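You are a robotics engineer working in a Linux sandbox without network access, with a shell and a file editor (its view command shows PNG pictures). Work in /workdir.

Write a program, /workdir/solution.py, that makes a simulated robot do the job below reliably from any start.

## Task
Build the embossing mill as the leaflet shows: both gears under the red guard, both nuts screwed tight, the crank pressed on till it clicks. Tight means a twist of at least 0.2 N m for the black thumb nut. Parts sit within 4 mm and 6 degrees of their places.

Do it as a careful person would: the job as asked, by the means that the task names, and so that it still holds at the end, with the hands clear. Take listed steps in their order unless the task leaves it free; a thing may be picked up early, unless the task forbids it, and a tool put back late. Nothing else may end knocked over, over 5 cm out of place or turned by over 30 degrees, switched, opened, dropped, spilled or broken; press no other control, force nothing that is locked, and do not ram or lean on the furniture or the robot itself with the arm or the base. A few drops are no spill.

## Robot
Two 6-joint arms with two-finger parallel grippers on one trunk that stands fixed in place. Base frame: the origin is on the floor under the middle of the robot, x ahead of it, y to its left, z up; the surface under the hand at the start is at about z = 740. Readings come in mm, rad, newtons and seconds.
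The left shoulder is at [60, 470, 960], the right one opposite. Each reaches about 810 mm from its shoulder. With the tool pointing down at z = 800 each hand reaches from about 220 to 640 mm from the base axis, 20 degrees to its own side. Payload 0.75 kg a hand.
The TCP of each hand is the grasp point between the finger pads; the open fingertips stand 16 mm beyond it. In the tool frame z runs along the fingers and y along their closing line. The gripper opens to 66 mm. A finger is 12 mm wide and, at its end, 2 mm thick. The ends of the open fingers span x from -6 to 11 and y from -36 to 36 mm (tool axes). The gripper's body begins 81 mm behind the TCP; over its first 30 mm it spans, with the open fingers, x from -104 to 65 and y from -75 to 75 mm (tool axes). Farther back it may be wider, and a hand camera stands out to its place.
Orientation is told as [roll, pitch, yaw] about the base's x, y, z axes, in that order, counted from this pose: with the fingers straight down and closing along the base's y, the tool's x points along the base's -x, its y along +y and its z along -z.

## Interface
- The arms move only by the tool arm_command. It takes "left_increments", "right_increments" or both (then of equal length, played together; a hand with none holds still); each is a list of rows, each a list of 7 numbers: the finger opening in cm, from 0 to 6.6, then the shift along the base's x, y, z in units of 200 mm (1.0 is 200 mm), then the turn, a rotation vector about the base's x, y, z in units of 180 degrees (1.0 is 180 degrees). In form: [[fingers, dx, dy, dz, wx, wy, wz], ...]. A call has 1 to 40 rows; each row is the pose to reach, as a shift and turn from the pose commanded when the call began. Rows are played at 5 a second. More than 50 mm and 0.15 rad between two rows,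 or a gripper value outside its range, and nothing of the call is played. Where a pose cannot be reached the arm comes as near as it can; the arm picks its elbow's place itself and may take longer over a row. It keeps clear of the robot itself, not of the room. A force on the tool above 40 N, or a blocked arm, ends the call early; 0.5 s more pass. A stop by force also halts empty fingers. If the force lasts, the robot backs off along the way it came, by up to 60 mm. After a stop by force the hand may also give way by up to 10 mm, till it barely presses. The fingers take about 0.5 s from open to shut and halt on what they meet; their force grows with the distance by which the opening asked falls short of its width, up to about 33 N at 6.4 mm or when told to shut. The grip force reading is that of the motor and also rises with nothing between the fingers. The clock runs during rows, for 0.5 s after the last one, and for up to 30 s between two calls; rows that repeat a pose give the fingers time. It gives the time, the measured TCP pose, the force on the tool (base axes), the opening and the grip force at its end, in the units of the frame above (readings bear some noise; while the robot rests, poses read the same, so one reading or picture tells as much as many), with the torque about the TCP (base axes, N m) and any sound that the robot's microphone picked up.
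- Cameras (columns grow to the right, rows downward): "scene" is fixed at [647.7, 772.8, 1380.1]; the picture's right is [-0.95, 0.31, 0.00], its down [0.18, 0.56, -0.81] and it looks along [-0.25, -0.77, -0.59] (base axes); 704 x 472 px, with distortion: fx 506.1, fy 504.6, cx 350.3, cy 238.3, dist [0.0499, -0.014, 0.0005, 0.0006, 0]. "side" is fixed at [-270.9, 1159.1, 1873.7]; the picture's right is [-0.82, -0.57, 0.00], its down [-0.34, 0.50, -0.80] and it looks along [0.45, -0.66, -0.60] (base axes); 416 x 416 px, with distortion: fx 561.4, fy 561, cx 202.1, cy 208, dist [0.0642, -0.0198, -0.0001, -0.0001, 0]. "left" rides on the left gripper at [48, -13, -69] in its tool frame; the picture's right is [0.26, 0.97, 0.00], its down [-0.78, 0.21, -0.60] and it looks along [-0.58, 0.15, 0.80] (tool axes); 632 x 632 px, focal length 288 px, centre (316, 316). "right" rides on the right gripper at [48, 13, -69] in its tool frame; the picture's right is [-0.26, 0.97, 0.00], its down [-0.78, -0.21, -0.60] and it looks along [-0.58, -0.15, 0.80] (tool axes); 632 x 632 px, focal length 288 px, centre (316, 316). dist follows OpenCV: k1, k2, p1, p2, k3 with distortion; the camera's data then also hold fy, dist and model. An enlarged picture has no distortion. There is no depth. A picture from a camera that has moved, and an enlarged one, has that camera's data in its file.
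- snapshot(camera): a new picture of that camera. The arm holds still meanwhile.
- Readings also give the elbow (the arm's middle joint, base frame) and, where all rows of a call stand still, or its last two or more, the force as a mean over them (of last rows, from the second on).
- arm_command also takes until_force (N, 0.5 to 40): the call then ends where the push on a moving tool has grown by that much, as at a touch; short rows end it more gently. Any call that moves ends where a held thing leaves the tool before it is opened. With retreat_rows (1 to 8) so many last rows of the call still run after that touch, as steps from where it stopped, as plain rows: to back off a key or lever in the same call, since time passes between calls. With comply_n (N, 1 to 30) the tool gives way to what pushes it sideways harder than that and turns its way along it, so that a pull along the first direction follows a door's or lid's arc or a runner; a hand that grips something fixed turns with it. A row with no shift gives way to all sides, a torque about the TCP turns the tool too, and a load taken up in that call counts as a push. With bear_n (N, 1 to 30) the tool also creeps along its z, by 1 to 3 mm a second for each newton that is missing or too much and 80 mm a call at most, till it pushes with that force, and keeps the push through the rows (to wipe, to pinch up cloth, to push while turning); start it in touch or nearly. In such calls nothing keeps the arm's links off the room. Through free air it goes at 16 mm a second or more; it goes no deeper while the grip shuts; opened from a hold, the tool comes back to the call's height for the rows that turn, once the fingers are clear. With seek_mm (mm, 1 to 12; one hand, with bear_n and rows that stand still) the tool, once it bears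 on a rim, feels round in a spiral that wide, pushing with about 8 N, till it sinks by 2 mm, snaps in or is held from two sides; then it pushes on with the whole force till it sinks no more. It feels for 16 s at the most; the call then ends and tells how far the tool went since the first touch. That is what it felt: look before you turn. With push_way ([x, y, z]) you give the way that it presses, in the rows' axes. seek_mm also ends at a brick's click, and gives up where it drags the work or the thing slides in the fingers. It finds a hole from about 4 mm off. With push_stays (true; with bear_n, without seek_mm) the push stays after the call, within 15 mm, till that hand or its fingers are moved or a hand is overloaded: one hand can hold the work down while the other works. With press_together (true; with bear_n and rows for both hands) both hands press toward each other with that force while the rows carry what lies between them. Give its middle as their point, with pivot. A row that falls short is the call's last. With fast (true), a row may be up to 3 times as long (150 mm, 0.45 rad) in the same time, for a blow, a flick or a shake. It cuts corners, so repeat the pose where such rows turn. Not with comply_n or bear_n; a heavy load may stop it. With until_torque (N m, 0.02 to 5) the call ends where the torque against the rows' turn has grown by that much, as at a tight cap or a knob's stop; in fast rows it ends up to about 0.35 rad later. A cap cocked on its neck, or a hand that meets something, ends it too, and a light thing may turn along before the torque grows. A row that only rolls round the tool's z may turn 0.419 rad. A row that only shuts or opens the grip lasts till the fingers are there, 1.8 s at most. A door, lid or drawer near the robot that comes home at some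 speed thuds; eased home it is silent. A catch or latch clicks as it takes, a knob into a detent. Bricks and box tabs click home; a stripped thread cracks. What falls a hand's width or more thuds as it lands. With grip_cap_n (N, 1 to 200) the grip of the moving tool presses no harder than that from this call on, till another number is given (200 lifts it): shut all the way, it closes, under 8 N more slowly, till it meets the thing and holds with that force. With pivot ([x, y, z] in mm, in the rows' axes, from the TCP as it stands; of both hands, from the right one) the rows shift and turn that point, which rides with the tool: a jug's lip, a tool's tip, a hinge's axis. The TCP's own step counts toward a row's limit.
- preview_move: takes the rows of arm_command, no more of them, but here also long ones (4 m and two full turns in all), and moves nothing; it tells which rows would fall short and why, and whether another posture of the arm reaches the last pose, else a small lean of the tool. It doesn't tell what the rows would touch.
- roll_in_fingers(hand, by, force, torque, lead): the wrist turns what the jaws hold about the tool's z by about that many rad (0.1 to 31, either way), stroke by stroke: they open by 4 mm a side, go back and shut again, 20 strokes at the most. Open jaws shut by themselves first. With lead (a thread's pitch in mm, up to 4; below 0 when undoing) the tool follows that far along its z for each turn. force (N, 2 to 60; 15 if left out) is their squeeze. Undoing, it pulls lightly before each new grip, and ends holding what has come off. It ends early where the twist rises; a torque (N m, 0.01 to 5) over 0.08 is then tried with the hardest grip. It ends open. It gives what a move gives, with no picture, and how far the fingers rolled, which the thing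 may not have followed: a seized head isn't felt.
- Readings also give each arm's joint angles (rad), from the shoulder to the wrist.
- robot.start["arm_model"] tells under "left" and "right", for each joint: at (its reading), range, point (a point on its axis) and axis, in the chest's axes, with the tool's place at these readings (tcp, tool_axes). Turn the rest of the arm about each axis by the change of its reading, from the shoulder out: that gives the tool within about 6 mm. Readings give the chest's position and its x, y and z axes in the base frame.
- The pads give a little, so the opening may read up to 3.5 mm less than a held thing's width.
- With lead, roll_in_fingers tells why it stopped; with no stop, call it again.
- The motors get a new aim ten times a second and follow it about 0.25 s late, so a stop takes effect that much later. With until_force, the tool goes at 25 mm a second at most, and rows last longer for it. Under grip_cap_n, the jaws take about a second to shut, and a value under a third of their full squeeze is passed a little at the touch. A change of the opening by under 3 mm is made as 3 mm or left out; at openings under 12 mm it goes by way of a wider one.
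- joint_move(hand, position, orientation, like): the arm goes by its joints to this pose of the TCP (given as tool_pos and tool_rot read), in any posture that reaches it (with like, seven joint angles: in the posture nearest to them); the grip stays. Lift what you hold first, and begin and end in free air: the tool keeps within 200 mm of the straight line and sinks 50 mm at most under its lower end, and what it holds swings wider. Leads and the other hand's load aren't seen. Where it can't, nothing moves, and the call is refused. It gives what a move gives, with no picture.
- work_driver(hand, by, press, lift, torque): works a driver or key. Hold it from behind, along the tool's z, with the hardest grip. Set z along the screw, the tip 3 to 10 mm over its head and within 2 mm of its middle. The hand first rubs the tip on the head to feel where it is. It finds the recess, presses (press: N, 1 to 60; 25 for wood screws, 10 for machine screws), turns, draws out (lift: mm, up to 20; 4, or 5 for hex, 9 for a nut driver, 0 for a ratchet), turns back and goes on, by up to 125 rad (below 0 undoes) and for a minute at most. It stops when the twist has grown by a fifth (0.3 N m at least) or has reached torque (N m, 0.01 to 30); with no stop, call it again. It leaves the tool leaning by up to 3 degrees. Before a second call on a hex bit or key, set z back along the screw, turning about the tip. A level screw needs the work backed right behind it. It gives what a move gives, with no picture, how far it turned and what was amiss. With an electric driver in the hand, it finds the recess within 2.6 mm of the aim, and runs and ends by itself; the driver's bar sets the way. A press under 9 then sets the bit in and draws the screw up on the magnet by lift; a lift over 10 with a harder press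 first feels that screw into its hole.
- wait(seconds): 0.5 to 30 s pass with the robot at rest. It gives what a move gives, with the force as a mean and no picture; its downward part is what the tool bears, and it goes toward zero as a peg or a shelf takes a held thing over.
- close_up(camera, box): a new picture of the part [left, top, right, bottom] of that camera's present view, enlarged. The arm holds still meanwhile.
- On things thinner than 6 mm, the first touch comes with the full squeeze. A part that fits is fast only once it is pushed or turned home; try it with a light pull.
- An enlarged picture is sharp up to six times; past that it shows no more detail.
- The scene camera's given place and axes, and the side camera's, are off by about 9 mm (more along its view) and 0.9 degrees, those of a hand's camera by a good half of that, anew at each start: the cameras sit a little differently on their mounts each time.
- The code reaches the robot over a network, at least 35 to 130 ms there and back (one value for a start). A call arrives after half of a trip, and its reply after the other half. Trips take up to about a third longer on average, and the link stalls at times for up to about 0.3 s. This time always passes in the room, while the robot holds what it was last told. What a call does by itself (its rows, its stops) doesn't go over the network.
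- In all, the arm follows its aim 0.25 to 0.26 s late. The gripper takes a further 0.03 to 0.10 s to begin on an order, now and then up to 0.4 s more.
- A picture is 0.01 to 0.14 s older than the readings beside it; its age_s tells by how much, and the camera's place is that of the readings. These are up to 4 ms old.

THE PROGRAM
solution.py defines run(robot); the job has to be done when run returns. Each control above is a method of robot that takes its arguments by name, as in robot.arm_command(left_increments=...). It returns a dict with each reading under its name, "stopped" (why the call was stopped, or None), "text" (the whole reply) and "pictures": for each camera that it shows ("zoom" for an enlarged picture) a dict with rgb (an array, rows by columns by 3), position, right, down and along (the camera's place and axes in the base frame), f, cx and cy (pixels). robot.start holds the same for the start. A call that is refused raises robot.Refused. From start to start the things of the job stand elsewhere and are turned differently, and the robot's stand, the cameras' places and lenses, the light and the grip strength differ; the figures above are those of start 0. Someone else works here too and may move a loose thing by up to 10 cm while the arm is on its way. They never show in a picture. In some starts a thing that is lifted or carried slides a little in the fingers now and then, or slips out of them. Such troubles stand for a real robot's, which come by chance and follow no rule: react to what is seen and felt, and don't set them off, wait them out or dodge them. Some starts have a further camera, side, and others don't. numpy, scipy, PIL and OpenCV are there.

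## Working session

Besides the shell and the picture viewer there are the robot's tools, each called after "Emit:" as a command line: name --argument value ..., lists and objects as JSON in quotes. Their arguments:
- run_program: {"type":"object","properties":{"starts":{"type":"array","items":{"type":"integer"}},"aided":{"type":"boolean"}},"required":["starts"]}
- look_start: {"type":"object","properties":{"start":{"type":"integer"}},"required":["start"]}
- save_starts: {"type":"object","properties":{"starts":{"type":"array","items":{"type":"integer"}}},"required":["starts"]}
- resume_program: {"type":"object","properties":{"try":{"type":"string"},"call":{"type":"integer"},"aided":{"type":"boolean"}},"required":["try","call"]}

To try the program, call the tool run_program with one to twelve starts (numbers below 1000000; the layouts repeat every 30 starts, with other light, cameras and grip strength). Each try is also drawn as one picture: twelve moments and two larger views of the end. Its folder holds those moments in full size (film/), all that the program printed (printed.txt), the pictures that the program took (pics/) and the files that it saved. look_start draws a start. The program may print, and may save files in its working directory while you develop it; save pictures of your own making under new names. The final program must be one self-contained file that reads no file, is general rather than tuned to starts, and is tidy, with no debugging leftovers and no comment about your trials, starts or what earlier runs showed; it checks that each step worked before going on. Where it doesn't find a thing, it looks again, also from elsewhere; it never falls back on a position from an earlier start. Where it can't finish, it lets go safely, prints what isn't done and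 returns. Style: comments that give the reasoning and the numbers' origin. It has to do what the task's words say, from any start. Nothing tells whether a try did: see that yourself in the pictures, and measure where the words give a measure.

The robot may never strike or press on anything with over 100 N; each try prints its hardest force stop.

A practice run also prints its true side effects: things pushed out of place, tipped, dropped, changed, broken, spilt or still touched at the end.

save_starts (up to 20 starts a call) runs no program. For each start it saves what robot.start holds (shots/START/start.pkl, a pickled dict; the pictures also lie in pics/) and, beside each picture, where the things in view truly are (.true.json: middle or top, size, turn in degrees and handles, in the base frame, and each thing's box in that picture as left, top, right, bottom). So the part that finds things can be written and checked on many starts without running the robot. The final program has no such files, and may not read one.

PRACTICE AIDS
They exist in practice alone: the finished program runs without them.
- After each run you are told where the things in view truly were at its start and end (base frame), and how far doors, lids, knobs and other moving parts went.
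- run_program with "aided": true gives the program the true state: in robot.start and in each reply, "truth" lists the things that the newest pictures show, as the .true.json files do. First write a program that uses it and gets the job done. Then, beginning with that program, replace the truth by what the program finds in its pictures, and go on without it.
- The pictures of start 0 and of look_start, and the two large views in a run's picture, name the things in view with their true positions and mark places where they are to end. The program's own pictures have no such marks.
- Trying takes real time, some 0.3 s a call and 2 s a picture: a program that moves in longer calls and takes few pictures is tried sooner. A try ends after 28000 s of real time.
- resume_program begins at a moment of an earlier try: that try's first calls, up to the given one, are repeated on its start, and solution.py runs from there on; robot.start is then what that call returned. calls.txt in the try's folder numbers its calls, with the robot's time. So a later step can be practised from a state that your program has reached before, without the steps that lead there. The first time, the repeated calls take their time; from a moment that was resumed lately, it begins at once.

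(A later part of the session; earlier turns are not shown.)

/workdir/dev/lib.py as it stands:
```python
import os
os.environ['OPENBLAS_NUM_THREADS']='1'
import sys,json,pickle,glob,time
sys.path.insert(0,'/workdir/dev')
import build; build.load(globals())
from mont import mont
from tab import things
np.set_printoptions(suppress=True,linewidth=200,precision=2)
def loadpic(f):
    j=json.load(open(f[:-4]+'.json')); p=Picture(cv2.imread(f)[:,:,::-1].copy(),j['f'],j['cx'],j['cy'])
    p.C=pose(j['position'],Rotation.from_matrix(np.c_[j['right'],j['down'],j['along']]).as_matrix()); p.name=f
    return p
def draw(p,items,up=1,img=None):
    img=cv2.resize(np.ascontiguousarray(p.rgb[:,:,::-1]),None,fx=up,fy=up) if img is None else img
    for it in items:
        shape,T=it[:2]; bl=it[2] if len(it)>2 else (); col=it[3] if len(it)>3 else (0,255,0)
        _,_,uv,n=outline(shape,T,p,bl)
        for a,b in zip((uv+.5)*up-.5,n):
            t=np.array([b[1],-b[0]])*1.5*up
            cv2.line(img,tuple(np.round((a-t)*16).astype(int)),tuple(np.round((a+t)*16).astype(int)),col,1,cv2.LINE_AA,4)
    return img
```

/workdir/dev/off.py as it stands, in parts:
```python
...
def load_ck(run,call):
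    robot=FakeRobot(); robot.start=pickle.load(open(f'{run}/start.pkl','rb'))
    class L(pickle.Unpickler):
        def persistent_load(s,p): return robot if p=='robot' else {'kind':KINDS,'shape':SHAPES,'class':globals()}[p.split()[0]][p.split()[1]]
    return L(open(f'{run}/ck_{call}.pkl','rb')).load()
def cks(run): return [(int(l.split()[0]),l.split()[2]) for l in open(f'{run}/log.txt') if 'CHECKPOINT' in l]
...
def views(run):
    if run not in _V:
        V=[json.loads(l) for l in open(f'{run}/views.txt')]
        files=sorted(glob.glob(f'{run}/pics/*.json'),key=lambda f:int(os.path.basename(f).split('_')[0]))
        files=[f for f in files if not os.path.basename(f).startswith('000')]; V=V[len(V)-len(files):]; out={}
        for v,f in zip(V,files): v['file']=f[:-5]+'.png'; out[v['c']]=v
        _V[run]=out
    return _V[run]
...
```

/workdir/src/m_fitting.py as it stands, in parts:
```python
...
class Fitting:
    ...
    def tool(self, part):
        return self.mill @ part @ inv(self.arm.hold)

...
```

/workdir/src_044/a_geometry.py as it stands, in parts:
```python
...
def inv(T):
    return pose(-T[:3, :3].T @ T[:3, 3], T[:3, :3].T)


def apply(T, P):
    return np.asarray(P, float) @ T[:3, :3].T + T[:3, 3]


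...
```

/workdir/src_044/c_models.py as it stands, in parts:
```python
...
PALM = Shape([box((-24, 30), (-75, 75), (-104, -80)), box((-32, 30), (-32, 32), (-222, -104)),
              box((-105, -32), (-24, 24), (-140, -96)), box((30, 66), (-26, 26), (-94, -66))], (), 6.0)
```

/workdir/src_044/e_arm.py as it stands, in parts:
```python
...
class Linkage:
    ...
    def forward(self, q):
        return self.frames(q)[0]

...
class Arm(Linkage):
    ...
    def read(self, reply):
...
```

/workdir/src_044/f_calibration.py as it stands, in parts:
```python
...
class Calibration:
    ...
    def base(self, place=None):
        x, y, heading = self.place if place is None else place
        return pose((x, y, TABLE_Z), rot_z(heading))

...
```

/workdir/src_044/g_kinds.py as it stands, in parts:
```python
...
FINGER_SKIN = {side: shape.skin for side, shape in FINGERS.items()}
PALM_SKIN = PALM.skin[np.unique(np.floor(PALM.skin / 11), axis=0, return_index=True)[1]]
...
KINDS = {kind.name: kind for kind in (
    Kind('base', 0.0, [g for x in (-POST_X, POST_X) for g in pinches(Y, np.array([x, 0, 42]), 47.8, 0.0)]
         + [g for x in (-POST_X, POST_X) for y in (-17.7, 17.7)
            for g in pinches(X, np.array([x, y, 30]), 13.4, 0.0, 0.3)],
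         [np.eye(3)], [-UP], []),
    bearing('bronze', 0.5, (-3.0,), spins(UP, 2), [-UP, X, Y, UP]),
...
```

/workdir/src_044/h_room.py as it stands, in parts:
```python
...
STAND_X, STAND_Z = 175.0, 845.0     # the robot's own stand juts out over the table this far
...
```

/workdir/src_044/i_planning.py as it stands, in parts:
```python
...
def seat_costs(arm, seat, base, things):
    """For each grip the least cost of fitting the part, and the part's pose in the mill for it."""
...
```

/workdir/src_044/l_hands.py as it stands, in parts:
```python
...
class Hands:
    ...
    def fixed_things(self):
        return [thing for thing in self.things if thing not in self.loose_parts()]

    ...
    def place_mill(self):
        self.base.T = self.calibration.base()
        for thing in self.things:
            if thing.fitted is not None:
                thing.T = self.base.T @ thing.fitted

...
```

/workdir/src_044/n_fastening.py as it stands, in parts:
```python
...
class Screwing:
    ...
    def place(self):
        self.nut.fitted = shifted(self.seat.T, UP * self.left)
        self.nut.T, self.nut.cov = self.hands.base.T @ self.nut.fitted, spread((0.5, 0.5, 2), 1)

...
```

```bash
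cd /workdir && awk '$1>=470 && $1<=520' runs/044_start278/log.txt | grep -v "flip\|local" | cut -c1-170 | head -50; echo ....;  awk '$1>=612 && $1<=645' runs/044_start292/log.txt | grep -v "flip\|local" | cut -c1-170 | head -40
```

```text
471   STROKE 5.5 5.2 24.9 0.07 [  9.6 -20.7   2.8] [ 2.9 -1.6 15.8]  
474 see nut 0.52 174 [ 0.1  0.5 -0.0] [-0.5  0.1  0.2] [335.9 -48.9 859.0] #199
475 settle [0.5 1.0 5.1] [-0.4 -0.3  0.1] [  1.3  21.7 -25.5   0.9  12.4  -0.5]  
476 settle [0.7 0.7 0.1] [-0.2 -0.2  0.1] [  1.3  10.7 -20.5   0.9  14.4  -0.5]  
478   STROKE 4.67 5.2 24.9 0.04 [-2.3  1.9 -2.2] [ 1.7 -2.2 14.8]  
481 see nut 0.55 175 [ 0.0  0.3 -0.2] [-0.5  0.1  0.2] [335.8 -49.1 858.0] #200
482 settle [ 2.1 -1.4  4.9] [-0.5 -0.5  0.0] [ 1.0  1.1 14.4  2.9 -3.8  0.5]  
483 settle [ 0.1 -0.6 -4.3] [0.3 0.4 0.0] [  1.0 -19.9  24.4  -4.1 -12.8   0.5]  
485   STROKE 3.66 5.19 24.9 0.09 [-14.1  23.8  -8.9] [ 4.3 -1.7 16.7]  
488 see nut 0.52 176 [-0.2  0.6 -0.2] [-0.5  0.8 -0.1] [335.5 -48.9 856.9] #201
489 settle [ 0.3  0.8 -0.1] [-0.1 -0.1  0.2] [  0.8   7.9 -15.5   0.9   9.3  -2.5]  
491   STROKE 2.6 5.19 24.9 0.06 [-13.2  21.1  -4.7] [ 1.7 -2.1 12.9]  
494 see nut 0.49 175 [-0.3  0.4  0.4] [-0.8  0.4 -0.2] [335.5 -49.1 856.5] #202
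495 settle [ 1.1 -1.0  4.3] [-0.6 -0.4 -0.1] [ 0.6  8.5 -2.4  0.9  5.5  2.5]  
496 settle [-0.6  0.6 -3.6] [ 0.4  0.4 -0.1] [ 0.6 -9.5  6.6 -3.1 -6.5  2.5]  
497 SETBACK the nut is not on its stud  @fill>bring>fit>screw>screw>regrip
501 base 0.67 294 #203
502 see nut 0.63 172 [-0.2  0.3  0.5] [-0.6  0.2 -0.2] [335.6 -49.1 856.6] #204
502 SITS [-0.3 -0.1  2.3] 0.62 
505 travel [-0.7  1.4 -0.2] [-3.7 -5.0  8.0  2.6 -6.0 -3.3]  
506 base 0.76 185 #205
507 settle [-0.1 -0.2 -1.7] [-0.2  0.1 -0.0] [-0.1 -4.3  1.8  0.6 -1.9 -0.6]  
510 see nut 0.59 174 [-1.0  0.5 -0.1] [ 0.6 -0.2  0.4] [334.7 -48.9 856.5] #206
512   STROKE 2.17 5.18 25.3 0.06 [-0.5 -2.2 -1.1] [ 1.4 -0.4 17.2]  
515 see nut 0.54 174 [-1.0  0.6  0.2] [ 0.7 -0.2  0.3] [334.6 -48.9 855.8] #207
516 settle [-0.6 -0.3 -2.3] [-0.2  0.3  0.0] [ 0.5 -4.6 -0.0 -3.4 -0.8  2.2]  
518   STROKE 1.55 5.17 25.3 0.11 [6.0 9.3 0.9] [ 1.2 -1.1 18.6]  
....
612 held 0.62 0 [-0.4  0.0 -0.1] [-0.4  0.2  0.1] 24.4 #239
612   DOWN [ 0.2 -0.4  0.0] over entry -2.33 left 6.17 [-0.4 -0.5 -0.1] [-4.9  7.1 -4.6] 
613   STROKE 6.17 5.32 24.4 0.08 [ 10.8 -21.0   4.6] [ 2.6  1.2 14.7]  
616 see nut 0.61 175 [-0.1 -0.6  0.1] [-0.5  0.3  0.3] [343.9 -34.7 859.7] #241
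617 settle [-1.0 -1.1  2.8] [-0.1 -0.0 -0.1] [-2.4 -0.3 10.1 -0.1 -8.0 -0.2]  
618 settle [ 0.4 -1.3  6.1] [-0.3 -0.2 -0.0] [ -0.4  -0.3  21.1  -0.1 -15.0  -0.2]  
620   STROKE 5.41 5.19 24.4 0.07 [ 10.0 -17.5   1.6] [5.2 1.1 6.2]  
623 see nut 0.61 175 [-0.1 -0.7  0.1] [-0.6  0.2  0.1] [343.9 -34.8 858.9] #242
624 settle [ 0.2 -1.2 -1.3] [0.1 0.1 0.1] [ -0.4 -13.1  21.0  -1.1 -10.1  -2.2]  
626   STROKE 4.64 5.19 24.9 0.06 [ 2.2 -3.2 -0.6] [ 5.6  0.7 13.0]  
629 see nut 0.65 176 [ 0.1 -0.8 -0.2] [-0.5  0.7 -0.6] [344.1 -35.0 857.9] #243
630 settle [-2.1  1.0 -7.3] [ 0.8  0.5 -0.2] [ -2.3 -11.4  -2.0  -0.1  -2.8   0.8]  
631 settle [-0.6  0.7 -4.3] [ 0.4  0.2 -0.1] [-0.3 -6.4 -2.0 -0.1  0.2  0.8]  
632 SETBACK the nut is not on its stud  @fill>bring>fit>screw>screw>regrip
633     SAID joint_move stopped (left hand): the held thing left the tool; the commanded pose is now the measured one 
636 base 0.74 325 #244
637 see nut 0.58 174 [ 0.0 -0.7  0.4] [-0.3  0.3  0.3] [344.1 -34.9 858.5] #245
637 SITS [0.7 0.0 4.2] 0.37 
640 travel [-0.1 -4.9 -1.2] [  5.0   9.7 -21.4  -0.1   4.0   1.2]  
641 base 0.77 156 #246
642 settle [-1.5 -0.9 -2.0] [-0.3  0.3  0.1] [-1.2 -2.0 -3.3 -0.8 -2.1  1.1]  
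643 settle [0.6 1.3 0.6] [ 0.1 -0.2 -0.1] [-1.2 -2.0  5.7  2.2 -0.1 -2.9]  
```

```bash
cd /workdir && grep -c "out of reach, appr" runs/03[5-9]*/log.txt runs/04*/log.txt | grep -v ":0"; grep -h "out of reach, appr" runs/03[5-9]*/log.txt runs/04*/log.txt | sed 's/.*(row [0-9]*: //; s/; short.*//' | sort | uniq -c; grep -n "would meet" runs/044_start291/calls.txt | head -3 | cut -c1-400; sed -n 747,749p runs/044_start291/calls.txt | cut -c1-600; cat > /tmp/near.py <<'EOF'
exec(open('/workdir/dev/off.py').read())
import glob
job=load_ck('runs/044_start291',cks('runs/044_start291')[2][0])
for run in sorted(glob.glob('runs/04[234]*')):
    bad={int(l.split()[0]) for l in open(run+'/log.txt') if 'would meet' in l}
    out=[]
    for l in open(run+'/views.txt'):
        v=json.loads(l); arm=job.arms[v['arm']=='right']; q=np.array(v['q'])
        def room(T):
            P=apply(T,np.vstack([PALM.skin,FINGER_SKIN[1]+Y*v['gap']/2,FINGER_SKIN[-1]-Y*v['gap']/2])); d=np.maximum(np.c_[P[:,0]-STAND_X,P[:,2]-STAND_Z],0); r=np.hypot(*d.T); k=r.argmin()
            return r[k],apply(inv(T),P[k]),P[k]
        r,p,w=room(arm.forward(q)); t=room(arm.tool(q,np.array(v['errors'])))[0]
        if r<25 or v['c']-1 in bad: out.append((v['c'],round(r,1),round(t,1),'BAD' if v['c']-1 in bad else '',p.round(),w.round()))
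    if out:
        print(run,len(out))
        for o in sorted(out,key=lambda o:(o[3]=='',o[1]))[:(6 if bad else 1)]: print('   ',*o)
EOF
python3 /tmp/near.py
```

```text
runs/044_start279/log.txt:7
runs/044_start291/log.txt:10
     17 the arm would meet the robot's body
747 1197.9 s arm_command
748 1198.0 s close_up
749 1198.9 s arm_command
runs/042_start240 6
    788 0.0 2.4  [ 66. -26. -66.] [149. -42. 843.]
runs/042_start241 2
    797 19.9 18.5  [ 66.  26. -66.] [158.  49. 865.]
runs/042_start242 7
    836 11.6 14.8  [ 66.  26. -66.] [152.   8. 857.]
runs/042_start250 5
    742 17.6 10.5  [ 31.  53. -54.] [189.  90. 855.]
runs/042_start256 2
    859 16.7 15.8  [ 66.  26. -66.] [159.  43. 862.]
runs/042_start257 7
    751 2.8 5.5  [ 29.  53. -51.] [177.  67. 847.]
runs/042_start258 8
    852 1.2 3.6  [ 66.  26. -66.] [158.  69. 846.]
runs/042_start266 9
    791 2.1 0.4  [ 66. -26. -66.] [166. -45. 847.]
runs/042_start267 4
    751 14.5 18.4  [ 66.  26. -66.] [163.  66. 859.]
runs/042_start299 7
    836 0.0 0.0  [ 66. -26. -66.] [165. -35. 842.]
runs/043_start273 7
    835 18.0 12.8  [ 28.  57. -47.] [192. 101. 852.]
runs/043_start275 4
    762 17.9 14.9  [  30.   75. -101.] [193. 156. 847.]
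runs/043_start282 3
    830 16.1 17.0  [ 66.  26. -66.] [154.  61. 861.]
runs/043_start283 10
    722 0.0 2.4  [ 66. -26. -66.] [174. -30. 840.]
runs/043_start284 5
    752 5.5 2.0  [ 66. -26. -66.] [169. -52. 850.]
runs/043_start288 6
    747 2.0 4.7  [ 66.  26. -66.] [161.  58. 847.]
runs/043_start289 15
    1023 3.3 9.8  [ 28.  57. -47.] [178.  79. 847.]
runs/043_start290 6
    1024 11.8 15.9  [ 29.  53. -51.] [185.  43. 852.]
runs/043_start293 4
    870 3.8 4.0  [ 66.  26. -66.] [161.  42. 849.]
runs/043_start294 10
    815 0.4 3.5  [ 66. -26. -66.] [165. -27. 845.]
runs/044_start274 7
    855 7.9 4.7  [ 66. -26. -66.] [160. -33. 853.]
runs/044_start276 13
    804 6.5 8.9  [10. 33.  3.] [181.  36. 847.]
runs/044_start277 7
    804 3.7 2.8  [ 66.  26. -66.] [168.  67. 849.]
runs/044_start278 5
    767 15.8 15.9  [ 31.  53. -54.] [187.  57. 855.]
runs/044_start279 39
    847 0.0 0.0 BAD [-25.  35. -47.] [173. -46. 844.]
    863 0.0 1.3 BAD [-25.  35. -47.] [174. -45. 844.]
    879 3.0 5.8 BAD [-25.  49. -51.] [178. -53. 847.]
    883 5.4 7.4 BAD [-26.  36. -58.] [180. -22. 847.]
    885 5.6 7.3 BAD [-26.  36. -58.] [180. -22. 847.]
    881 6.1 8.9 BAD [-26.  56. -58.] [181. -53. 848.]
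runs/044_start281 7
    856 13.9 16.0  [ 66.  26. -66.] [152.  65. 859.]
runs/044_start285 5
    836 0.9 0.0  [ 66. -26. -66.] [143. -21. 846.]
runs/044_start291 42
    748 0.0 0.0 BAD [-25.  57. -47.] [169. -53. 843.]
    750 0.0 0.0 BAD [-20.  34. -35.] [175. -29. 836.]
    766 0.0 0.0 BAD [-25.  57. -47.] [171. -55. 843.]
    768 0.0 0.0 BAD [-25.  57. -47.] [170. -55. 843.]
    770 0.0 0.0 BAD [-25.  57. -47.] [170. -55. 843.]
    772 0.0 0.0 BAD [-25.  57. -47.] [170. -55. 843.]
runs/044_start292 4
    876 19.9 16.1  [ 66.  26. -94.] [195. 154. 839.]
runs/044_start295 1
    854 23.0 16.0  [ 32.  57. -58.] [192.  76. 860.]
```

```bash
cd /workdir && awk '$1>=832 && $1<=960' runs/044_start279/log.txt | grep -E "PLAN|side|room|SAID|FIT|SETB|LEANED|TIPPED|STOOD|SITS|PLACE" | cut -c1-150 | sed 's/left hand out of reach, approached as far as the arm can//' | head -50; grep -h " side " runs/04[234]*/log.txt | awk '{print ($(NF-1)=="inf")}' | sort | uniq -c;  grep -H " side " runs/04[1234]*/log.txt | awk '$(NF-1)=="inf" || $(NF-1)+0>3'
```

```text
841 room 0.08 2.85 
841 side [ 1.0  0.0 -0.0] inf inf 
843   LEANED [-5.3  5.1  0.0] over entry 7.92 left 19.82 [12.6 10.3 -0.0] [ 0.5 -5.4 -2.6] 
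846     SAID arm_command : row 7 (row 7: the arm would meet the robot's body; short by 4.0 mm 
849   TIPPED [-3.3 -0.7  0.0] over entry -2.22 left 9.68 [ 4.5  2.2 -0.1] [-1.7  7.1  8.3] 
851   LEANED [-15.8   5.7   0.0] over entry 0.07 left 11.97 [13.3 12.1  0.2] [-0.9  7.6 -4.2] 
853   LEANED [-10.8   3.5   0.0] over entry 3.05 left 14.95 [12.8 11.6  0.2] [ 0.3 -2.2 -3.5] 
855   LEANED [-10.0   4.2   0.0] over entry 3.01 left 14.91 [13.1 11.1 -0.0] [-0.5  5.6 -4.3] 
857   LEANED [-7.1  3.3  0.0] over entry 6.7 left 18.6 [12.9 10.4  0.2] [ 0.2 -2.0 -3.0] 
859   LEANED [-6.9  4.1  0.0] over entry 6.57 left 18.47 [13.0 10.4 -0.0] [ 0.5 -7.0 -3.5] 
862     SAID arm_command : row 4 (row 4: the arm would meet the robot's body; short by 4.0 mm 
865   TIPPED [-6.9 -0.7  0.0] over entry -2.21 left 9.69 [ 4.2  2.9 -0.5] [-0.9  2.7  9.0] 
867   LEANED [-20.4   6.1   0.0] over entry 0.84 left 12.74 [12.9 13.4  0.3] [-0.5  5.4 -2.6] 
869   LEANED [-17.9   5.7   0.0] over entry 1.3 left 13.2 [13.2 12.6  0.5] [ 0.5 -2.4 -3.8] 
871   LEANED [-18.5   6.4   0.0] over entry 1.91 left 13.81 [14.9 13.5  0.3] [-0.7  3.7 -4.3] 
873   LEANED [-17.7   6.6   0.0] over entry 1.85 left 13.75 [14.4 13.7  0.2] [ 0.3 -1.9 -3.6] 
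875   LEANED [-16.2   4.7   0.0] over entry 1.69 left 13.59 [12.9 12.7  0.1] [ 0.3 -3.4 -2.6] 
878     SAID arm_command : row 2 (row 2: the arm would meet the robot's body; short by 4.0 mm 
880     SAID arm_command : row 5 (row 5: the arm would meet the robot's body; short by 4.0 mm 
882     SAID arm_command : row 2 (row 2: the arm would meet the robot's body; short by 9.0 mm 
884     SAID arm_command : row 1 (row 1: the arm would meet the robot's body; short by 23.0 mm
886     SAID arm_command : row 1 (row 1: the arm would meet the robot's body; short by 23.0 mm
889   TIPPED [-54.3   9.9   0.0] over entry 1.87 left 13.77 [ 6.4 13.5 -0.5] [-12.8   2.8  20.4] 
891   LEANED [-74.2  15.2   0.0] over entry 5.02 left 16.92 [13.4 25.0  0.6] [-10.5   5.3  10.4] 
894 FIT the base is not where it was 
895 SETBACK the base is not where it was  @fill>bring>fit>insert>tip_in>poise>measure>check_base
904 SETBACK it is not where it was  @take_stock>free_hand>set_aside>put_down>check_place
919 PLAN table 5.69 left False [531.5 413.2 753.3] [320.0 400.0 740.0] 
934 PLAN table 2.42 left True [324.1 399.4 767.7] [  0.0 -50.0   4.8] 
945 room 0.02 2.76 
945 side [ 1.0  0.0 -0.0] 5.83 inf 
947   LEANED [-4.1  5.7  0.0] over entry 9.2 left 21.1 [14.0  9.9 -0.2] [-0.5  8.6 -4.0] 
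949   LEANED [-3.6  4.7  0.0] over entry 8.77 left 20.67 [13.1  9.8 -0.0] [ 0.8 -0.4 -3.9] 
955   TIPPED [0.2 1.3 0.0] over entry -7.35 left 4.55 [4.9 1.4 0.1] [-0.5  7.9 -2.5] 
957   STOOD [0.3 1.4 0.0] over entry -13.68 left -1.78 [0.5 0.3 0.1] [-0.6 -0.1 -2.1] 
     92 0
      4 1
runs/041_start249/log.txt:833 side [ 1.0  0.0 -0.0] inf inf 
runs/041_start260/log.txt:1081 side [ 1.0  0.0 -0.0] 4.28 5.48 
runs/041_start268/log.txt:869 side [ 1.0  0.0 -0.0] inf inf 
runs/042_start240/log.txt:782 side [ 1.0  0.0 -0.0] 3.11 inf 
runs/042_start257/log.txt:745 side [-1.0 -0.0  0.0] 3.52 3.64 
runs/042_start258/log.txt:842 side [-1.0 -0.0  0.0] 3.81 4.86 
runs/042_start266/log.txt:783 side [ 1.0  0.0 -0.0] 3.8 4.3 
runs/042_start299/log.txt:828 side [ 1.0  0.0 -0.0] inf inf 
runs/043_start284/log.txt:746 side [ 1.0  0.0 -0.0] 3.13 3.75 
runs/043_start288/log.txt:739 side [-1.0 -0.0  0.0] 3.64 4.68 
runs/043_start289/log.txt:1017 side [-1.0 -0.0  0.0] 3.11 3.47 
runs/044_start276/log.txt:804 side [ 1.0  0.0 -0.0] 3.1 inf 
runs/044_start279/log.txt:841 side [ 1.0  0.0 -0.0] inf inf 
runs/044_start279/log.txt:945 side [ 1.0  0.0 -0.0] 5.83 inf 
runs/044_start285/log.txt:830 side [ 1.0  0.0 -0.0] inf inf 
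runs/044_start291/log.txt:742 side [ 1.0  0.0 -0.0] inf inf 
runs/044_start291/log.txt:855 side [-1.0 -0.0  0.0] 4.55 4.63 
```

```bash
cd /workdir && cat > /tmp/curve.py <<'EOF'
exec(open('/workdir/dev/off.py').read())
np.set_printoptions(precision=1,suppress=True,linewidth=200)
print(len(FINGER_SKIN[1]),len(PALM_SKIN),len(KINDS['table'].grips))
for run in ('runs/044_start291','runs/044_start277'):
    ck=[c for c,n in cks(run) if n=='guard'][0]; job=load_ck(run,ck)
    print(run,job.calibration.place)
    for x in (275,285,295,305,315,325,335,345,355):
        job.calibration.place[0]=x; job.place_mill(); fixed=job.fixed_things(); row=[]
        for seat in job.seats[-3:]+[job.seats[k] for k in (0,1,2,8,9,10,11)]:
            things=[t for t in fixed if t.fitted is None or job.seats.index([s for s in job.seats if s.thing is t][0])<job.seats.index(seat)]
            c=np.array([seat_costs(a,seat,job.base.T,things)[0] for a in job.arms])
            row.append(f'{seat.kind.name[:3]} {c[0].min():.1f}/{c[1].min():.1f}'+(f'({(c<2.5).sum()})' if seat.kind.name=='table' else ''))
        print(x,'  '.join(row))
EOF
python3 /tmp/curve.py; grep -h "PLACE" runs/04[1234]*/log.txt | wc -l; for r in runs/04[234]*; do echo -n "$(grep -c ' pull ' $r/log.txt):$(grep PLACE $r/log.txt | tail -1 | sed 's/.*\[ *//; s/  */,/g; s/\]//') "; done
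```

```text
558 637 890
runs/044_start291 [295.   17.9  -1.6]
275 tab 0.7/2.2(16)  tab 3.7/3.6(0)  cra 2.0/0.3  bro 0.1/0.1  bro 0.1/0.7  ste 0.0/0.2  pla 0.0/0.2  nut 0.4/0.0  nut 0.1/1.4  gua 1.0/5.4
285 tab 0.8/2.9(10)  tab 2.0/2.0(10)  cra 2.2/0.3  bro 0.1/0.1  bro 0.1/0.6  ste 0.0/0.2  pla 0.0/0.2  nut 0.6/0.0  nut 0.1/1.7  gua 1.0/5.6
295 tab 1.0/3.8(6)  tab 1.6/1.5(24)  cra 2.3/0.3  bro 0.1/0.1  bro 0.1/0.7  ste 0.0/0.3  pla 0.0/0.2  nut 0.8/0.0  nut 0.1/2.1  gua 1.0/5.8
305 tab 1.2/5.2(2)  tab 1.1/1.0(32)  cra 2.4/0.3  bro 0.2/0.1  bro 0.1/0.8  ste 0.0/0.3  pla 0.0/0.2  nut 1.0/0.0  nut 0.1/2.6  gua 1.0/6.1
315 tab 1.5/inf(2)  tab 0.6/0.6(32)  cra 2.6/0.3  bro 0.2/0.1  bro 0.1/0.9  ste 0.0/0.3  pla 0.0/0.2  nut 1.3/0.0  nut 0.1/3.3  gua 1.0/6.4
325 tab 1.9/inf(2)  tab 0.4/0.5(36)  cra 1.9/0.3  bro 0.3/0.1  bro 0.1/0.9  ste 0.0/0.3  pla 0.0/0.2  nut 1.7/0.1  nut 0.1/4.3  gua 1.0/6.8
335 tab 2.5/inf(0)  tab 0.4/0.4(40)  cra 2.1/0.3  bro 0.3/0.1  bro 0.1/1.0  ste 0.0/0.4  pla 0.0/0.2  nut 2.3/0.1  nut 0.1/inf  gua 1.0/7.4
345 tab 3.4/inf(0)  tab 0.4/0.4(48)  cra 2.2/0.3  bro 0.4/0.1  bro 0.1/1.0  ste 0.0/0.4  pla 0.1/0.2  nut 3.0/0.2  nut 0.1/inf  gua 1.0/inf
355 tab 4.8/inf(0)  tab 0.3/0.3(56)  cra 2.4/0.3  bro 0.4/0.1  bro 0.1/1.1  ste 0.0/0.5  pla 0.1/0.2  nut 4.2/0.3  nut 0.1/inf  gua 1.0/inf
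runs/044_start277 [330.1  29.9   4.7]
275 tab 0.6/4.0(20)  tab 3.4/3.4(0)  cra 1.7/0.3  bro 0.0/0.0  bro 0.1/1.4  ste 0.0/0.4  pla 0.0/0.2  nut 0.2/0.0  nut 0.1/2.6  gua 0.5/6.1
285 tab 0.7/5.3(16)  tab 2.0/2.1(16)  cra 1.7/0.3  bro 0.1/0.0  bro 0.1/1.3  ste 0.0/0.4  pla 0.0/0.2  nut 0.2/0.0  nut 0.1/3.1  gua 0.5/6.3
295 tab 0.8/inf(10)  tab 1.5/1.6(22)  cra 1.8/0.3  bro 0.1/0.0  bro 0.1/1.5  ste 0.0/0.3  pla 0.0/0.2  nut 0.4/0.0  nut 0.1/3.9  gua 0.5/6.7
305 tab 0.9/inf(8)  tab 0.9/1.0(32)  cra 1.9/0.3  bro 0.1/0.0  bro 0.1/1.2  ste 0.0/0.3  pla 0.0/0.2  nut 0.5/0.1  nut 0.1/inf  gua 0.5/7.1
315 tab 1.1/inf(4)  tab 0.6/0.6(32)  cra 2.0/0.3  bro 0.1/0.0  bro 0.1/1.2  ste 0.0/0.4  pla 0.0/0.2  nut 0.7/0.1  nut 0.1/inf  gua 0.5/7.7
325 tab 1.4/inf(2)  tab 0.6/0.6(36)  cra 1.6/0.3  bro 0.1/0.0  bro 0.1/1.3  ste 0.0/0.4  pla 0.0/0.2  nut 1.0/0.2  nut 0.1/inf  gua 0.5/inf
335 tab 1.7/inf(2)  tab 0.4/0.4(36)  cra 1.7/0.3  bro 0.2/0.1  bro 0.1/1.4  ste 0.0/0.5  pla 0.0/0.2  nut 1.4/0.3  nut 0.1/inf  gua 0.5/inf
345 tab 2.3/inf(2)  tab 0.4/0.4(44)  cra 1.8/0.3  bro 0.3/0.1  bro 0.1/1.5  ste 0.0/0.6  pla 0.0/0.3  nut 1.8/0.5  nut 0.1/inf  gua 0.5/inf
355 tab 3.1/inf(0)  tab 0.3/0.3(56)  cra 1.9/0.3  bro 0.3/0.1  bro 0.1/1.6  ste 0.0/0.6  pla 0.1/0.4  nut 2.5/0.7  nut 0.1/inf  gua 0.5/inf
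275
5:317.7,18.3,-86.5,19.22, 6:317.7,16.5,-86.5,20.45, 9:315.2,-16.4,-86.1,50.07, 5:300.8,18.7,-88.1,9.45, 5:319.2,10.1,-86.1,21.06, 7:305.0,9.5,274.0,23.38, 4:321.0,20.3,-93.3,36.05, 4:320.6,13.0,-85.9,27.86, 5:317.8,23.5,-88.5,13.86, 4:324.1,27.9,-85.2,34.12, 6:302.3,25.0,-87.8,4.67, 5:309.4,-8.2,267.7,49.36, 7:305.8,20.0,-88.5,7.73, 4:326.0,3.3,-89.5,44.54, 5:314.9,19.0,-78.7,43.8, 5:320.8,14.0,-91.9,34.08, 10:302.2,13.9,-88.8,15.41, 4:306.4,-12.4,-87.8,39.04, 6:326.3,16.9,272.6,39.86, 6:320.7,27.0,-85.8,23.4, 4:317.4,26.1,-86.4,16.87, 8:294.3,29.6,-77.9,53.26, 6:330.1,29.9,271.9,40.05, 4:313.2,-7.4,-84.3,46.94, 12:279.9,14.2,-83.6,64.29, 5:312.7,39.4,-84.2,28.05, 4:312.5,23.1,-91.1,20.3, 7:294.4,17.8,-89.4,24.68, 5:324.6,8.1,-87.3,35.31, 5:318.4,13.2,-85.2,27.56, 
```

```bash
cd /workdir && ls && cat src/e_arm.py
```

```text
dev
pics
runs
shots
solution.py
src
src_029
src_030
src_035
src_036
src_038
src_041
src_042
src_043
src_044
start0
# ----------------------------------------------------------------------------------------
# One arm: its linkage, what its readings get wrong, and its moves.
# ----------------------------------------------------------------------------------------

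REAL_JOINTS = [0, 1, 3, 4, 5, 6]            # the third of the seven readings is a fixed joint
UPPER_ARM = np.array([59.5, 0, 300.0])      # link lengths as in robot.start["arm_model"]
FOREARM, HAND_LENGTH = 300.0, 199.8
DOWN = np.diag([-1.0, 1.0, -1.0])           # the tool's axes at roll, pitch and yaw 0


class Linkage:
    """An arm's kinematics, as its readings have them."""

    def __init__(self, name, start):
        model = start['arm_model'][name]
        self.sign = -1 if name == 'left' else 1
        self.shoulder = np.add(start['chest position'], model['point'][1]).round()
        self.low, self.high = np.array(model['range'])[REAL_JOINTS].T

    def frames(self, q):
        """The tool's pose, with each joint's axis and a point on it."""
        s = self.sign
        R1 = rot_z(s * q[0])
        R2 = R1 @ rot_y(q[1])
        R3 = R2 @ rot_y(q[2])
        R4 = R3 @ rot_z(s * q[3])
        R6 = R4 @ rot_y(q[4]) @ rot_z(s * q[5])
        elbow = self.shoulder + R2 @ UPPER_ARM
        wrist = elbow + FOREARM * R3[:, 2]
        axes = np.array([s * UP, R1[:, 1], R1[:, 1], s * R3[:, 2], R4[:, 1], s * R6[:, 2]])
        points = np.array([self.shoulder, self.shoulder, elbow, wrist, wrist, wrist])
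        return pose(wrist + HAND_LENGTH * R6[:, 2], R6), axes, points

    def forward(self, q):
        return self.frames(q)[0]

    def inverse(self, T):
        """Joint angles (elbow up) for one pose or a stack of them; nan where it is too far."""
        R, w = T[..., :3, :3], T[..., :3, 3] - HAND_LENGTH * T[..., :3, 2] - self.shoulder
        upper, offset = norm(UPPER_ARM), np.arctan2(UPPER_ARM[0], UPPER_ARM[2])
        cosine = ((w * w).sum(-1) - upper ** 2 - FOREARM ** 2) / (2 * upper * FOREARM)
        bend = np.arccos(np.where(abs(cosine) <= 1, cosine, np.nan))
        heading = np.arctan2(w[..., 1], w[..., 0])
        lift = (np.arctan2(np.hypot(w[..., 0], w[..., 1]), w[..., 2]) - offset
                - np.arctan2(FOREARM * np.sin(bend), upper + FOREARM * np.cos(bend)))
        pitch = lift + bend + offset
        c, s = np.cos(heading), np.sin(heading)
        forearm = np.stack([np.stack([c * np.cos(pitch), s * np.cos(pitch), -np.sin(pitch)], -1),
                            np.stack([-s, c, 0 * c], -1),
                            np.stack([c * np.sin(pitch), s * np.sin(pitch), np.cos(pitch)], -1)], -2)
        M = forearm @ R
        return np.stack([self.sign * heading, lift, bend + offset, self.sign * np.arctan2(M[..., 1, 2], M[..., 0, 2]),
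                         np.arccos(M[..., 2, 2].clip(-1, 1)), self.sign * np.arctan2(M[..., 2, 1], -M[..., 2, 0])], -1)


# The joints' springiness (N m per rad), from how far the tool gives under known pushes.
STIFFNESS = np.array([170.0, 300.0, 500.0, 100.0, 300.0, 30.0])
# What the readings get wrong, as standard deviations over many pictures of a standing thing:
# six joint zeros (rad), the shoulder's place (mm) and its lean about x and y (rad).
READING_ERRORS = np.array([0.015, 0.007, 0.007, 0.065, 0.04, 0.035, 8, 8, 2, 0.006, 0.006])
ENCODER_NOISE = 0.0006          # rad: 4096 counts a turn, read to three decimals
ROW_MM, ROW_RAD = 46.0, 0.14    # just under the limits between two rows


def camera_pose(data):
    return pose(data['position'], Rotation.from_matrix(np.c_[data['right'], data['down'], data['along']]).as_matrix())


class Setback(Exception):
    """A step did not work out; the job looks again and plans anew."""


class Arm(Linkage):
    """`q` holds the joint readings, `aim` the joint command, and `mount` the camera's pose on the tool."""

    def __init__(self, robot, name):
        super().__init__(name, robot.start)
        self.robot, self.name = robot, name
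        self.errors = np.zeros(11)
        self.held = self.hold = None    # the thing in the fingers, and its pose in the tool's frame
        self.resistance = np.zeros(3)   # N, a force on the tool that the next move has to overcome
        self.hold_score = 0.0           # how well that pose fitted the last picture of it
        self.opening, self.squeeze = FULL_GAP, 200      # what is asked of the fingers
        self.trim = np.zeros(6)         # what the model of the joints' lag has missed of late
        self.clicks = 0                 # how often a catch was heard while this arm moved
        self.stalls = 0                 # how often it was stopped while it pulled the base
        self.read(robot.start)
        self.aim = self.q - self.lag(self.q, 0)
        self.adrift = False             # since a stop, the command is only known to some millimetres
        self.pictures = 0
        self.mount = self.told_mount = inv(self.forward(self.q)) @ camera_pose(robot.start['pictures'][name])

    def read(self, reply):
        self.q = np.array(reply[self.name + '_joint angles'])[REAL_JOINTS]
        self.gap = reply[self.name + '_finger_gap']
        self.force = np.array(reply[self.name + '_wrist_force'])
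        self.twist = reply[self.name + '_wrist_torque'][2]
        self.clicks += any('heard' in line and ('snap' in line or 'click' in line)
                           for line in reply['text'].splitlines())
        return reply

    def read_picture(self, data):
        """A picture comes without joint readings, but its camera's told place gives them away.
        Where the robot reckons that camera to sit on the hand is averaged over all pictures."""
        told = camera_pose(data)
        self.pictures += 1
        miss = change(self.told_mount, inv(self.forward(self.q)) @ told)
        self.told_mount = nudge(self.told_mount, miss / self.pictures)
        q = self.inverse(told @ inv(self.told_mount))
        if not np.isnan(q).any():       # as it can be with the arm stretched
            self.q = self.q + wrap(q - self.q)

    # --- where the hand truly is ---

    def footing(self, errors):
        R = rot_x(errors[9]) @ rot_y(errors[10])
        return pose(self.shoulder + errors[6:9] - R @ self.shoulder, R)

    def tool(self, q=None, errors=None):
        """The tool's true pose at these joint readings."""
        errors = self.errors if errors is None else errors
        return self.footing(errors) @ self.forward((self.q if q is None else q) + errors[:6])

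    def solve(self, T):
        """The joint readings at which the tool truly has this pose (or these poses)."""
        q = self.inverse(inv(self.footing(self.errors)) @ T) - self.errors[:6]
        q[..., 5] = wrap(q[..., 5])
        return q

    # --- moving ---

    def lag(self, q, way):
        """Reading minus command for joints at rest after moving `way` (-1 to 1 for each).

        The numbers are fitted to free moves: a sag with the weight on each joint, and a band
        of friction that the joint has to be pulled across whenever it turns round.
        """
        T, axes, points = self.frames(q)
        elbow, wrist = points[2], points[3]
        masses = ((0.8, 0.35 * self.shoulder + 0.65 * elbow, 1), (0.73, 0.475 * elbow + 0.525 * wrist, 2),
                  (0.715, apply(T, (-7, 0, -117)), 5))
        own = sum(np.cross(at - points, -9.81e-3 * kg * UP) * (np.arange(6) <= last)[:, None]
                  for kg, at, last in masses)
        own = (own * axes).sum(1)
        load = self.resistance - UP * (self.held.kind.weight if self.held else 0.0)
        held = (np.cross(T[:3, 3] - points, load / 1000) * axes).sum(1)
        sag = np.array([0, 2.75 + 3.3 * own[1], 6, 13 * own[3], 0, 0]) / 1000 + held / STIFFNESS
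        band = np.array([2.7, 10.0 + 1.8 * (own[1] + held[1]), 6.5, 2.5, 4.2, 3.0]) / 1000
        return sag - band * way + self.trim

    def play(self, aims, **options):
        """Sends joint commands as rows. Gives the reason of a stop, or None."""
        for first in range(0, len(aims), 40):
            start = self.forward(self.aim)
            steps = [change(start, self.forward(aim)) for aim in aims[first:first + 40]]
            rows = [[self.opening / 10, *(d[:3] / 200), *(d[3:] / np.pi)] for d in steps]
            reply = self.read(self.robot.arm_command(**{self.name + '_increments': rows}, **options))
            self.aim = aims[first:first + 40][-1]
            if reply['stopped']:
                self.aim, self.adrift = self.q.copy(), True
                return reply['stopped']
        return None

    def row_size(self, a, b):
        """How many rows it takes at the least from one joint command to the next."""
        d = change(self.forward(a), self.forward(b))
        return max(norm(d[:3]) / ROW_MM, norm(d[3:]) / ROW_RAD, abs(b - a).max() / 0.2)

    def follow(self, path, hold=2, fast=False, ease=1, **options):
        """Goes through these joint readings, a row for each (`ease` rows for the first), leading
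        each joint by its lag."""
        if np.isnan(path).any():
            raise Setback('out of reach')
        aims, at, way, longest = [], self.q, np.zeros(6), 3 if fast else 1
        for q in path:
            moves = abs(q - at) > 0.001
            way, at = np.where(moves, np.sign(q - at), way), np.where(moves, q, at)
            aim = (q - self.lag(q, way)).clip(self.low + 0.02, self.high - 0.02)
            before = aims[-1] if aims else self.aim
            size = sum(self.row_size(before + (aim - before) * t, before + (aim - before) * (t + 0.5))
                       for t in (0, 0.5))
            n = int(size / longest * 1.05) + (1 if aims else ease)
            rows = np.linspace(before, aim, n + 1)
            while max(map(self.row_size, rows, rows[1:])) > longest:        # the tool's speed is not even
                rows = np.linspace(before, aim, len(rows) + 1)
            aims += list(rows[1:])
        # A joint left at the edge of its band would creep on, so the command ends in the middle.
        aims += [aims[-1]] * hold + [(path[-1] - self.lag(path[-1], 0)).clip(self.low + 0.02, self.high - 0.02)]
        return self.play(aims, fast=fast, **options)

    def retrim(self, q):
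        """After a move through free air to `q`. A third of the miss is bias, the rest is chance."""
        if not self.adrift:
            self.trim = (self.trim + (self.q - q) / 3).clip(-0.02, 0.02)

    def swing(self, goals, fast=False):
        """Goes by the joints through these readings, easing in and out."""
        stops = [self.q] + list(goals)
        knots = np.r_[0, np.cumsum([sum(self.row_size(a + (b - a) * t, a + (b - a) * (t + 0.25))
                                        for t in np.arange(4) / 4)
                                    for a, b in zip(stops, stops[1:])])]
        n = int(knots[-1] / (2.2 if fast else 0.8)) + 2
        t = np.arange(1, n + 1) / n
        along = knots[-1] * (t - 0.04 * np.sin(2 * np.pi * t))
        return self.follow(np.array([np.interp(along, knots, column) for column in np.transpose(stops)]).T, fast=fast)

    def line(self, T, step_mm=15.0, start=None):
        """Joint readings along the straight line to pose T."""
        start = self.tool() if start is None else start
        d = change(start, T)
        n = int(max(norm(d[:3]) / step_mm, norm(d[3:]) / 0.1)) + 1
        path = self.solve(np.array([nudge(start, d * (k + 1) / n) for k in range(n)]))
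        path[:, 5] = self.q[5] + np.cumsum(wrap(np.diff(np.r_[self.q[5], path[:, 5]])))
        return path

    def settle(self, T, mm, tries=2):
        """Goes straight to T, and steps again till the readings are that near. Gives the miss."""
        for _ in range(tries):
            path = self.line(T)
            stopped = self.follow(path)
            miss = change(self.tool(), T)
            if norm(miss[:3]) < 8:
                self.retrim(path[-1])
            note('settle', miss[:3], miss[3:] / DEG, (self.q - self.solve(T)) * 1000, stopped or '')
            if stopped or (norm(miss[:3]) < mm and norm(miss[3:]) < 0.01 * mm):
                break
        return miss

    def sway(self, point, shifts):
        """Moves a point that rides with the tool by these few millimetres, one after the other.

        A shoulder that turns round misses by up to 5 mm in height. So it always goes on down, the
        elbow rests, and the waist and the wrist do the rest: the tool turns by a degree or two.
        """
        _, axes, points = self.frames(self.q + self.errors[:6])
        path = [self.q]
        for shift in shifts:
            effect = np.vstack([np.cross(axes, point - points).T, 40 * axes.T]) * (1, 1, 0, 1, 1, 1)
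            step = np.linalg.pinv(effect)[:, :3] @ shift
            if step[1] < 0.0015:
                effect[2] = effect[:, 1] = 0
                step = np.linalg.pinv(effect)[:, :3] @ shift
                step[1] = 0.0015
            path += list(np.linspace(path[-1], path[-1] + step, int(norm(shift) / 2) + 2)[1:])
        return self.follow(path[1:])

    def grip(self, opening, newtons=200):
        """Opens or shuts the fingers; 200 N stands for their full squeeze."""
        options = {} if newtons == self.squeeze else {'grip_cap_n': newtons}
        self.opening, self.squeeze = opening, newtons
        if self.play([self.aim] * 2, **options):        # a stop halts the fingers, too
            self.rest()
            self.play([self.aim] * 2)

    def rest(self):
        """Sets the command anew to where the arm is: stops and feeling moves leave it unknown."""
        self.jump(self.q - self.lag(self.q, 0))

    def jump(self, aim):
        """Lets the robot go by its own path to a joint command."""
        self.aim, self.adrift, T = aim, False, self.forward(aim)
        angles = Rotation.from_matrix(T[:3, :3] @ DOWN).as_euler('xyz')
        self.read(self.robot.joint_move(hand=self.name, position=list(T[:3, 3]), orientation=list(angles),
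                                        like=list(np.insert(self.aim, 2, 0))))
```

```bash
cd /workdir && cat src/k_dragging.py && grep -n "leaning_strain" -r src
```

```text
# ----------------------------------------------------------------------------------------
# The base is too heavy to lift, and mostly stands beyond where a hand can work from straight
# above. So it is first slid to a place that both arms reach, with the crank's end to the right.
# Pulled by a post it swings round like a trailer, so pulls at the two ends also turn it.
# ----------------------------------------------------------------------------------------

WORKPLACE = np.array([306.0, 26.0, -88 * DEG])
FOOT_MIDDLE, FOOT_SPREAD = np.array([-8.0, 0.0]), 80.0      # of its friction, fitted to pulls
# Its friction is about 19 N, of which the wrist's lead makes up for 11. The joints' friction adds
# up to 18 N to the force reading, which stops the arm at 40 N: so pulls are slow.
DRAG_N, DRAG_ROW_MM = 11.0, 2.0
ELBOW_ROOM = 45.0       # parts nearer than this to the workplace are cleared away
FOOTPRINT = rounded((-84, 64), (-72, 72), 8.3)
FOOTPRINT = np.vstack([FOOTPRINT[::2]] + [np.linspace(a, b, 8)[1:-1] for a, b in
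                                          zip(FOOTPRINT[4::5], np.roll(FOOTPRINT, -5, 0)[::5])])


def flat_turn(points, heading):
    c, s = np.cos(heading), np.sin(heading)
    return np.stack([c * points[..., 0] - s * points[..., 1], s * points[..., 0] + c * points[..., 1]], -1)


def dragged(place, pin, step, middle=FOOT_MIDDLE, radius=FOOT_SPREAD):
    """A thing's place (x, y, heading) after its point `pin` has been moved by a short step."""
    lever = flat_turn(pin - middle, place[..., 2])
    turn = (lever[..., 0] * step[..., 1] - lever[..., 1] * step[..., 0]) / (radius ** 2 + (lever ** 2).sum(-1))
    at = place[..., :2] + flat_turn(pin, place[..., 2]) + step
    heading = place[..., 2] + turn
    return np.concatenate([at - flat_turn(pin, heading), heading[..., None]], -1)


def choose_workplace(fixtures, parts):
    """Near the usual one, clear of the mats, and where the fewest parts have to be moved."""
    def cost(place):
        rim = place[:2] + flat_turn(FOOTPRINT, place[2])
        area = Ground([Thing(SHAPES['base'], pose((*place[:2], TABLE_Z), rot_z(place[2])))])
        crowd = sum(area.room(part.corners()).min() < ELBOW_ROOM for part in parts)
        return 3 * max(14 - mats.room(rim).min(), 0) + 8 * crowd + 0.5 * misplacement(place, WORKPLACE)

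    mats = Ground(fixtures)
    return min((WORKPLACE + (x, y, 0) for x in (-16, -8, 0, 8) for y in (-20, -10, 0, 10, 20)), key=cost)


def misplacement(place, goal):
    """In mm of pulling still to do: a radian of turning takes about 200. Beyond x = 340 no hand
    can reach round to the far feed table, and short of 280 the robot's stand is in the way of
    the near one, so straying toward either counts extra."""
    return (np.linalg.norm(place[..., :2] - goal[:2], axis=-1) + 200 * abs(wrap(place[..., 2] - goal[2]))
            + 1.5 * (abs(place[..., 0] - 309) - 11).clip(0, None))


def plan_pulls(place, goal, arms, ground, stalled):
    """Pulls to begin with, best first: (what its series leaves to do, pin, step, count of steps).
    The first pull is to differ from the `stalled` steps."""
    pins = np.repeat([(POST_X, 0.0), (-POST_X, 0.0)], 24, 0)
    steps = np.tile(circle(10.0, sides=24), (2, 1))
    shoulders = np.array([arm.shoulder[:2] for arm in arms])

    def room(places):
        return ground.room(places[..., None, :2] + flat_turn(FOOTPRINT, places[..., None, 2])).min(-1)

    def reach(places):
        return (places[..., :2] + flat_turn(pins, places[..., 2]))[..., None, :] - shoulders

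    def search(opening):
        """A beam search through the series that open with one of these pulls."""
        beam, paid, firsts = place[None], np.zeros(1), None
        for _ in range(7):
            places = np.repeat(beam[:, None], 48, 1)
            allowed = (np.linalg.norm(reach(places), axis=-1) < 715) & (opening[:, None] | (firsts is not None))
            cost = np.repeat(paid[:, None], 48, 1) + 12
            cost += sum(25 * np.exp(steps @ step / 8 - 12.5) for step in stalled if firsts is None)
            least = np.minimum(room(beam), 8)[:, None] - 1
            found = []
            for count in range(1, 23):
                places = dragged(places, pins, steps)
                spare, ways = room(places), reach(places)
                far, radial = np.linalg.norm(ways, axis=-1), abs((unit(ways) * unit(steps)[:, None]).sum(-1))
                allowed &= (far < 715) & ((spare >= least) & (places[..., 0] > 262))[..., None]
                # A stretched arm shows the most friction when it moves along its own length.
                stretch = ((0.02 + 0.04 * radial) * (far - 590).clip(0, None)).min(-1)
                cost = cost + 0.5 + 0.3 * (18 - spare).clip(0, None) + stretch
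                parent, pull = np.nonzero(allowed.any(-1))
                first = pull * 100 + count if firsts is None else firsts[parent]
                found.append((places[parent, pull], cost[parent, pull], first))
            places, cost, first = (np.concatenate(column) for column in zip(*found))
            if not len(cost):
                return
            order = np.argsort(cost + misplacement(places, goal))
            cells = np.c_[places[order, :2] / 25, wrap(places[order, 2]) / 0.2].round()
            order = order[np.sort(np.unique(cells, axis=0, return_index=True)[1])][:60]
            beam, paid, firsts = places[order], cost[order], first[order]
            yield from zip(paid + 2 * misplacement(beam, goal), misplacement(beam, goal), firsts)

    best = {}
    for _, left, first in sorted([*search(pins[:, 0] > 0), *search(pins[:, 0] < 0)]):
        best.setdefault(first, left)
    return [(left, pins[first // 100], steps[first // 100], first % 100) for first, left in best.items()]
src/i_planning.py:101:def leaning_strain(arm, tools):
src/i_planning.py:126:        costs += np.minimum(*(leaning_strain(arm, (base @ seat.leaning(side) @ goals)[:, None] @ kind.grips)
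src/m_fitting.py:175:            return 3 * leaning_strain(arm, T[None])[0] + crowding(hand_clearance(T, arm.gap, others)) + 0.3 * away
```

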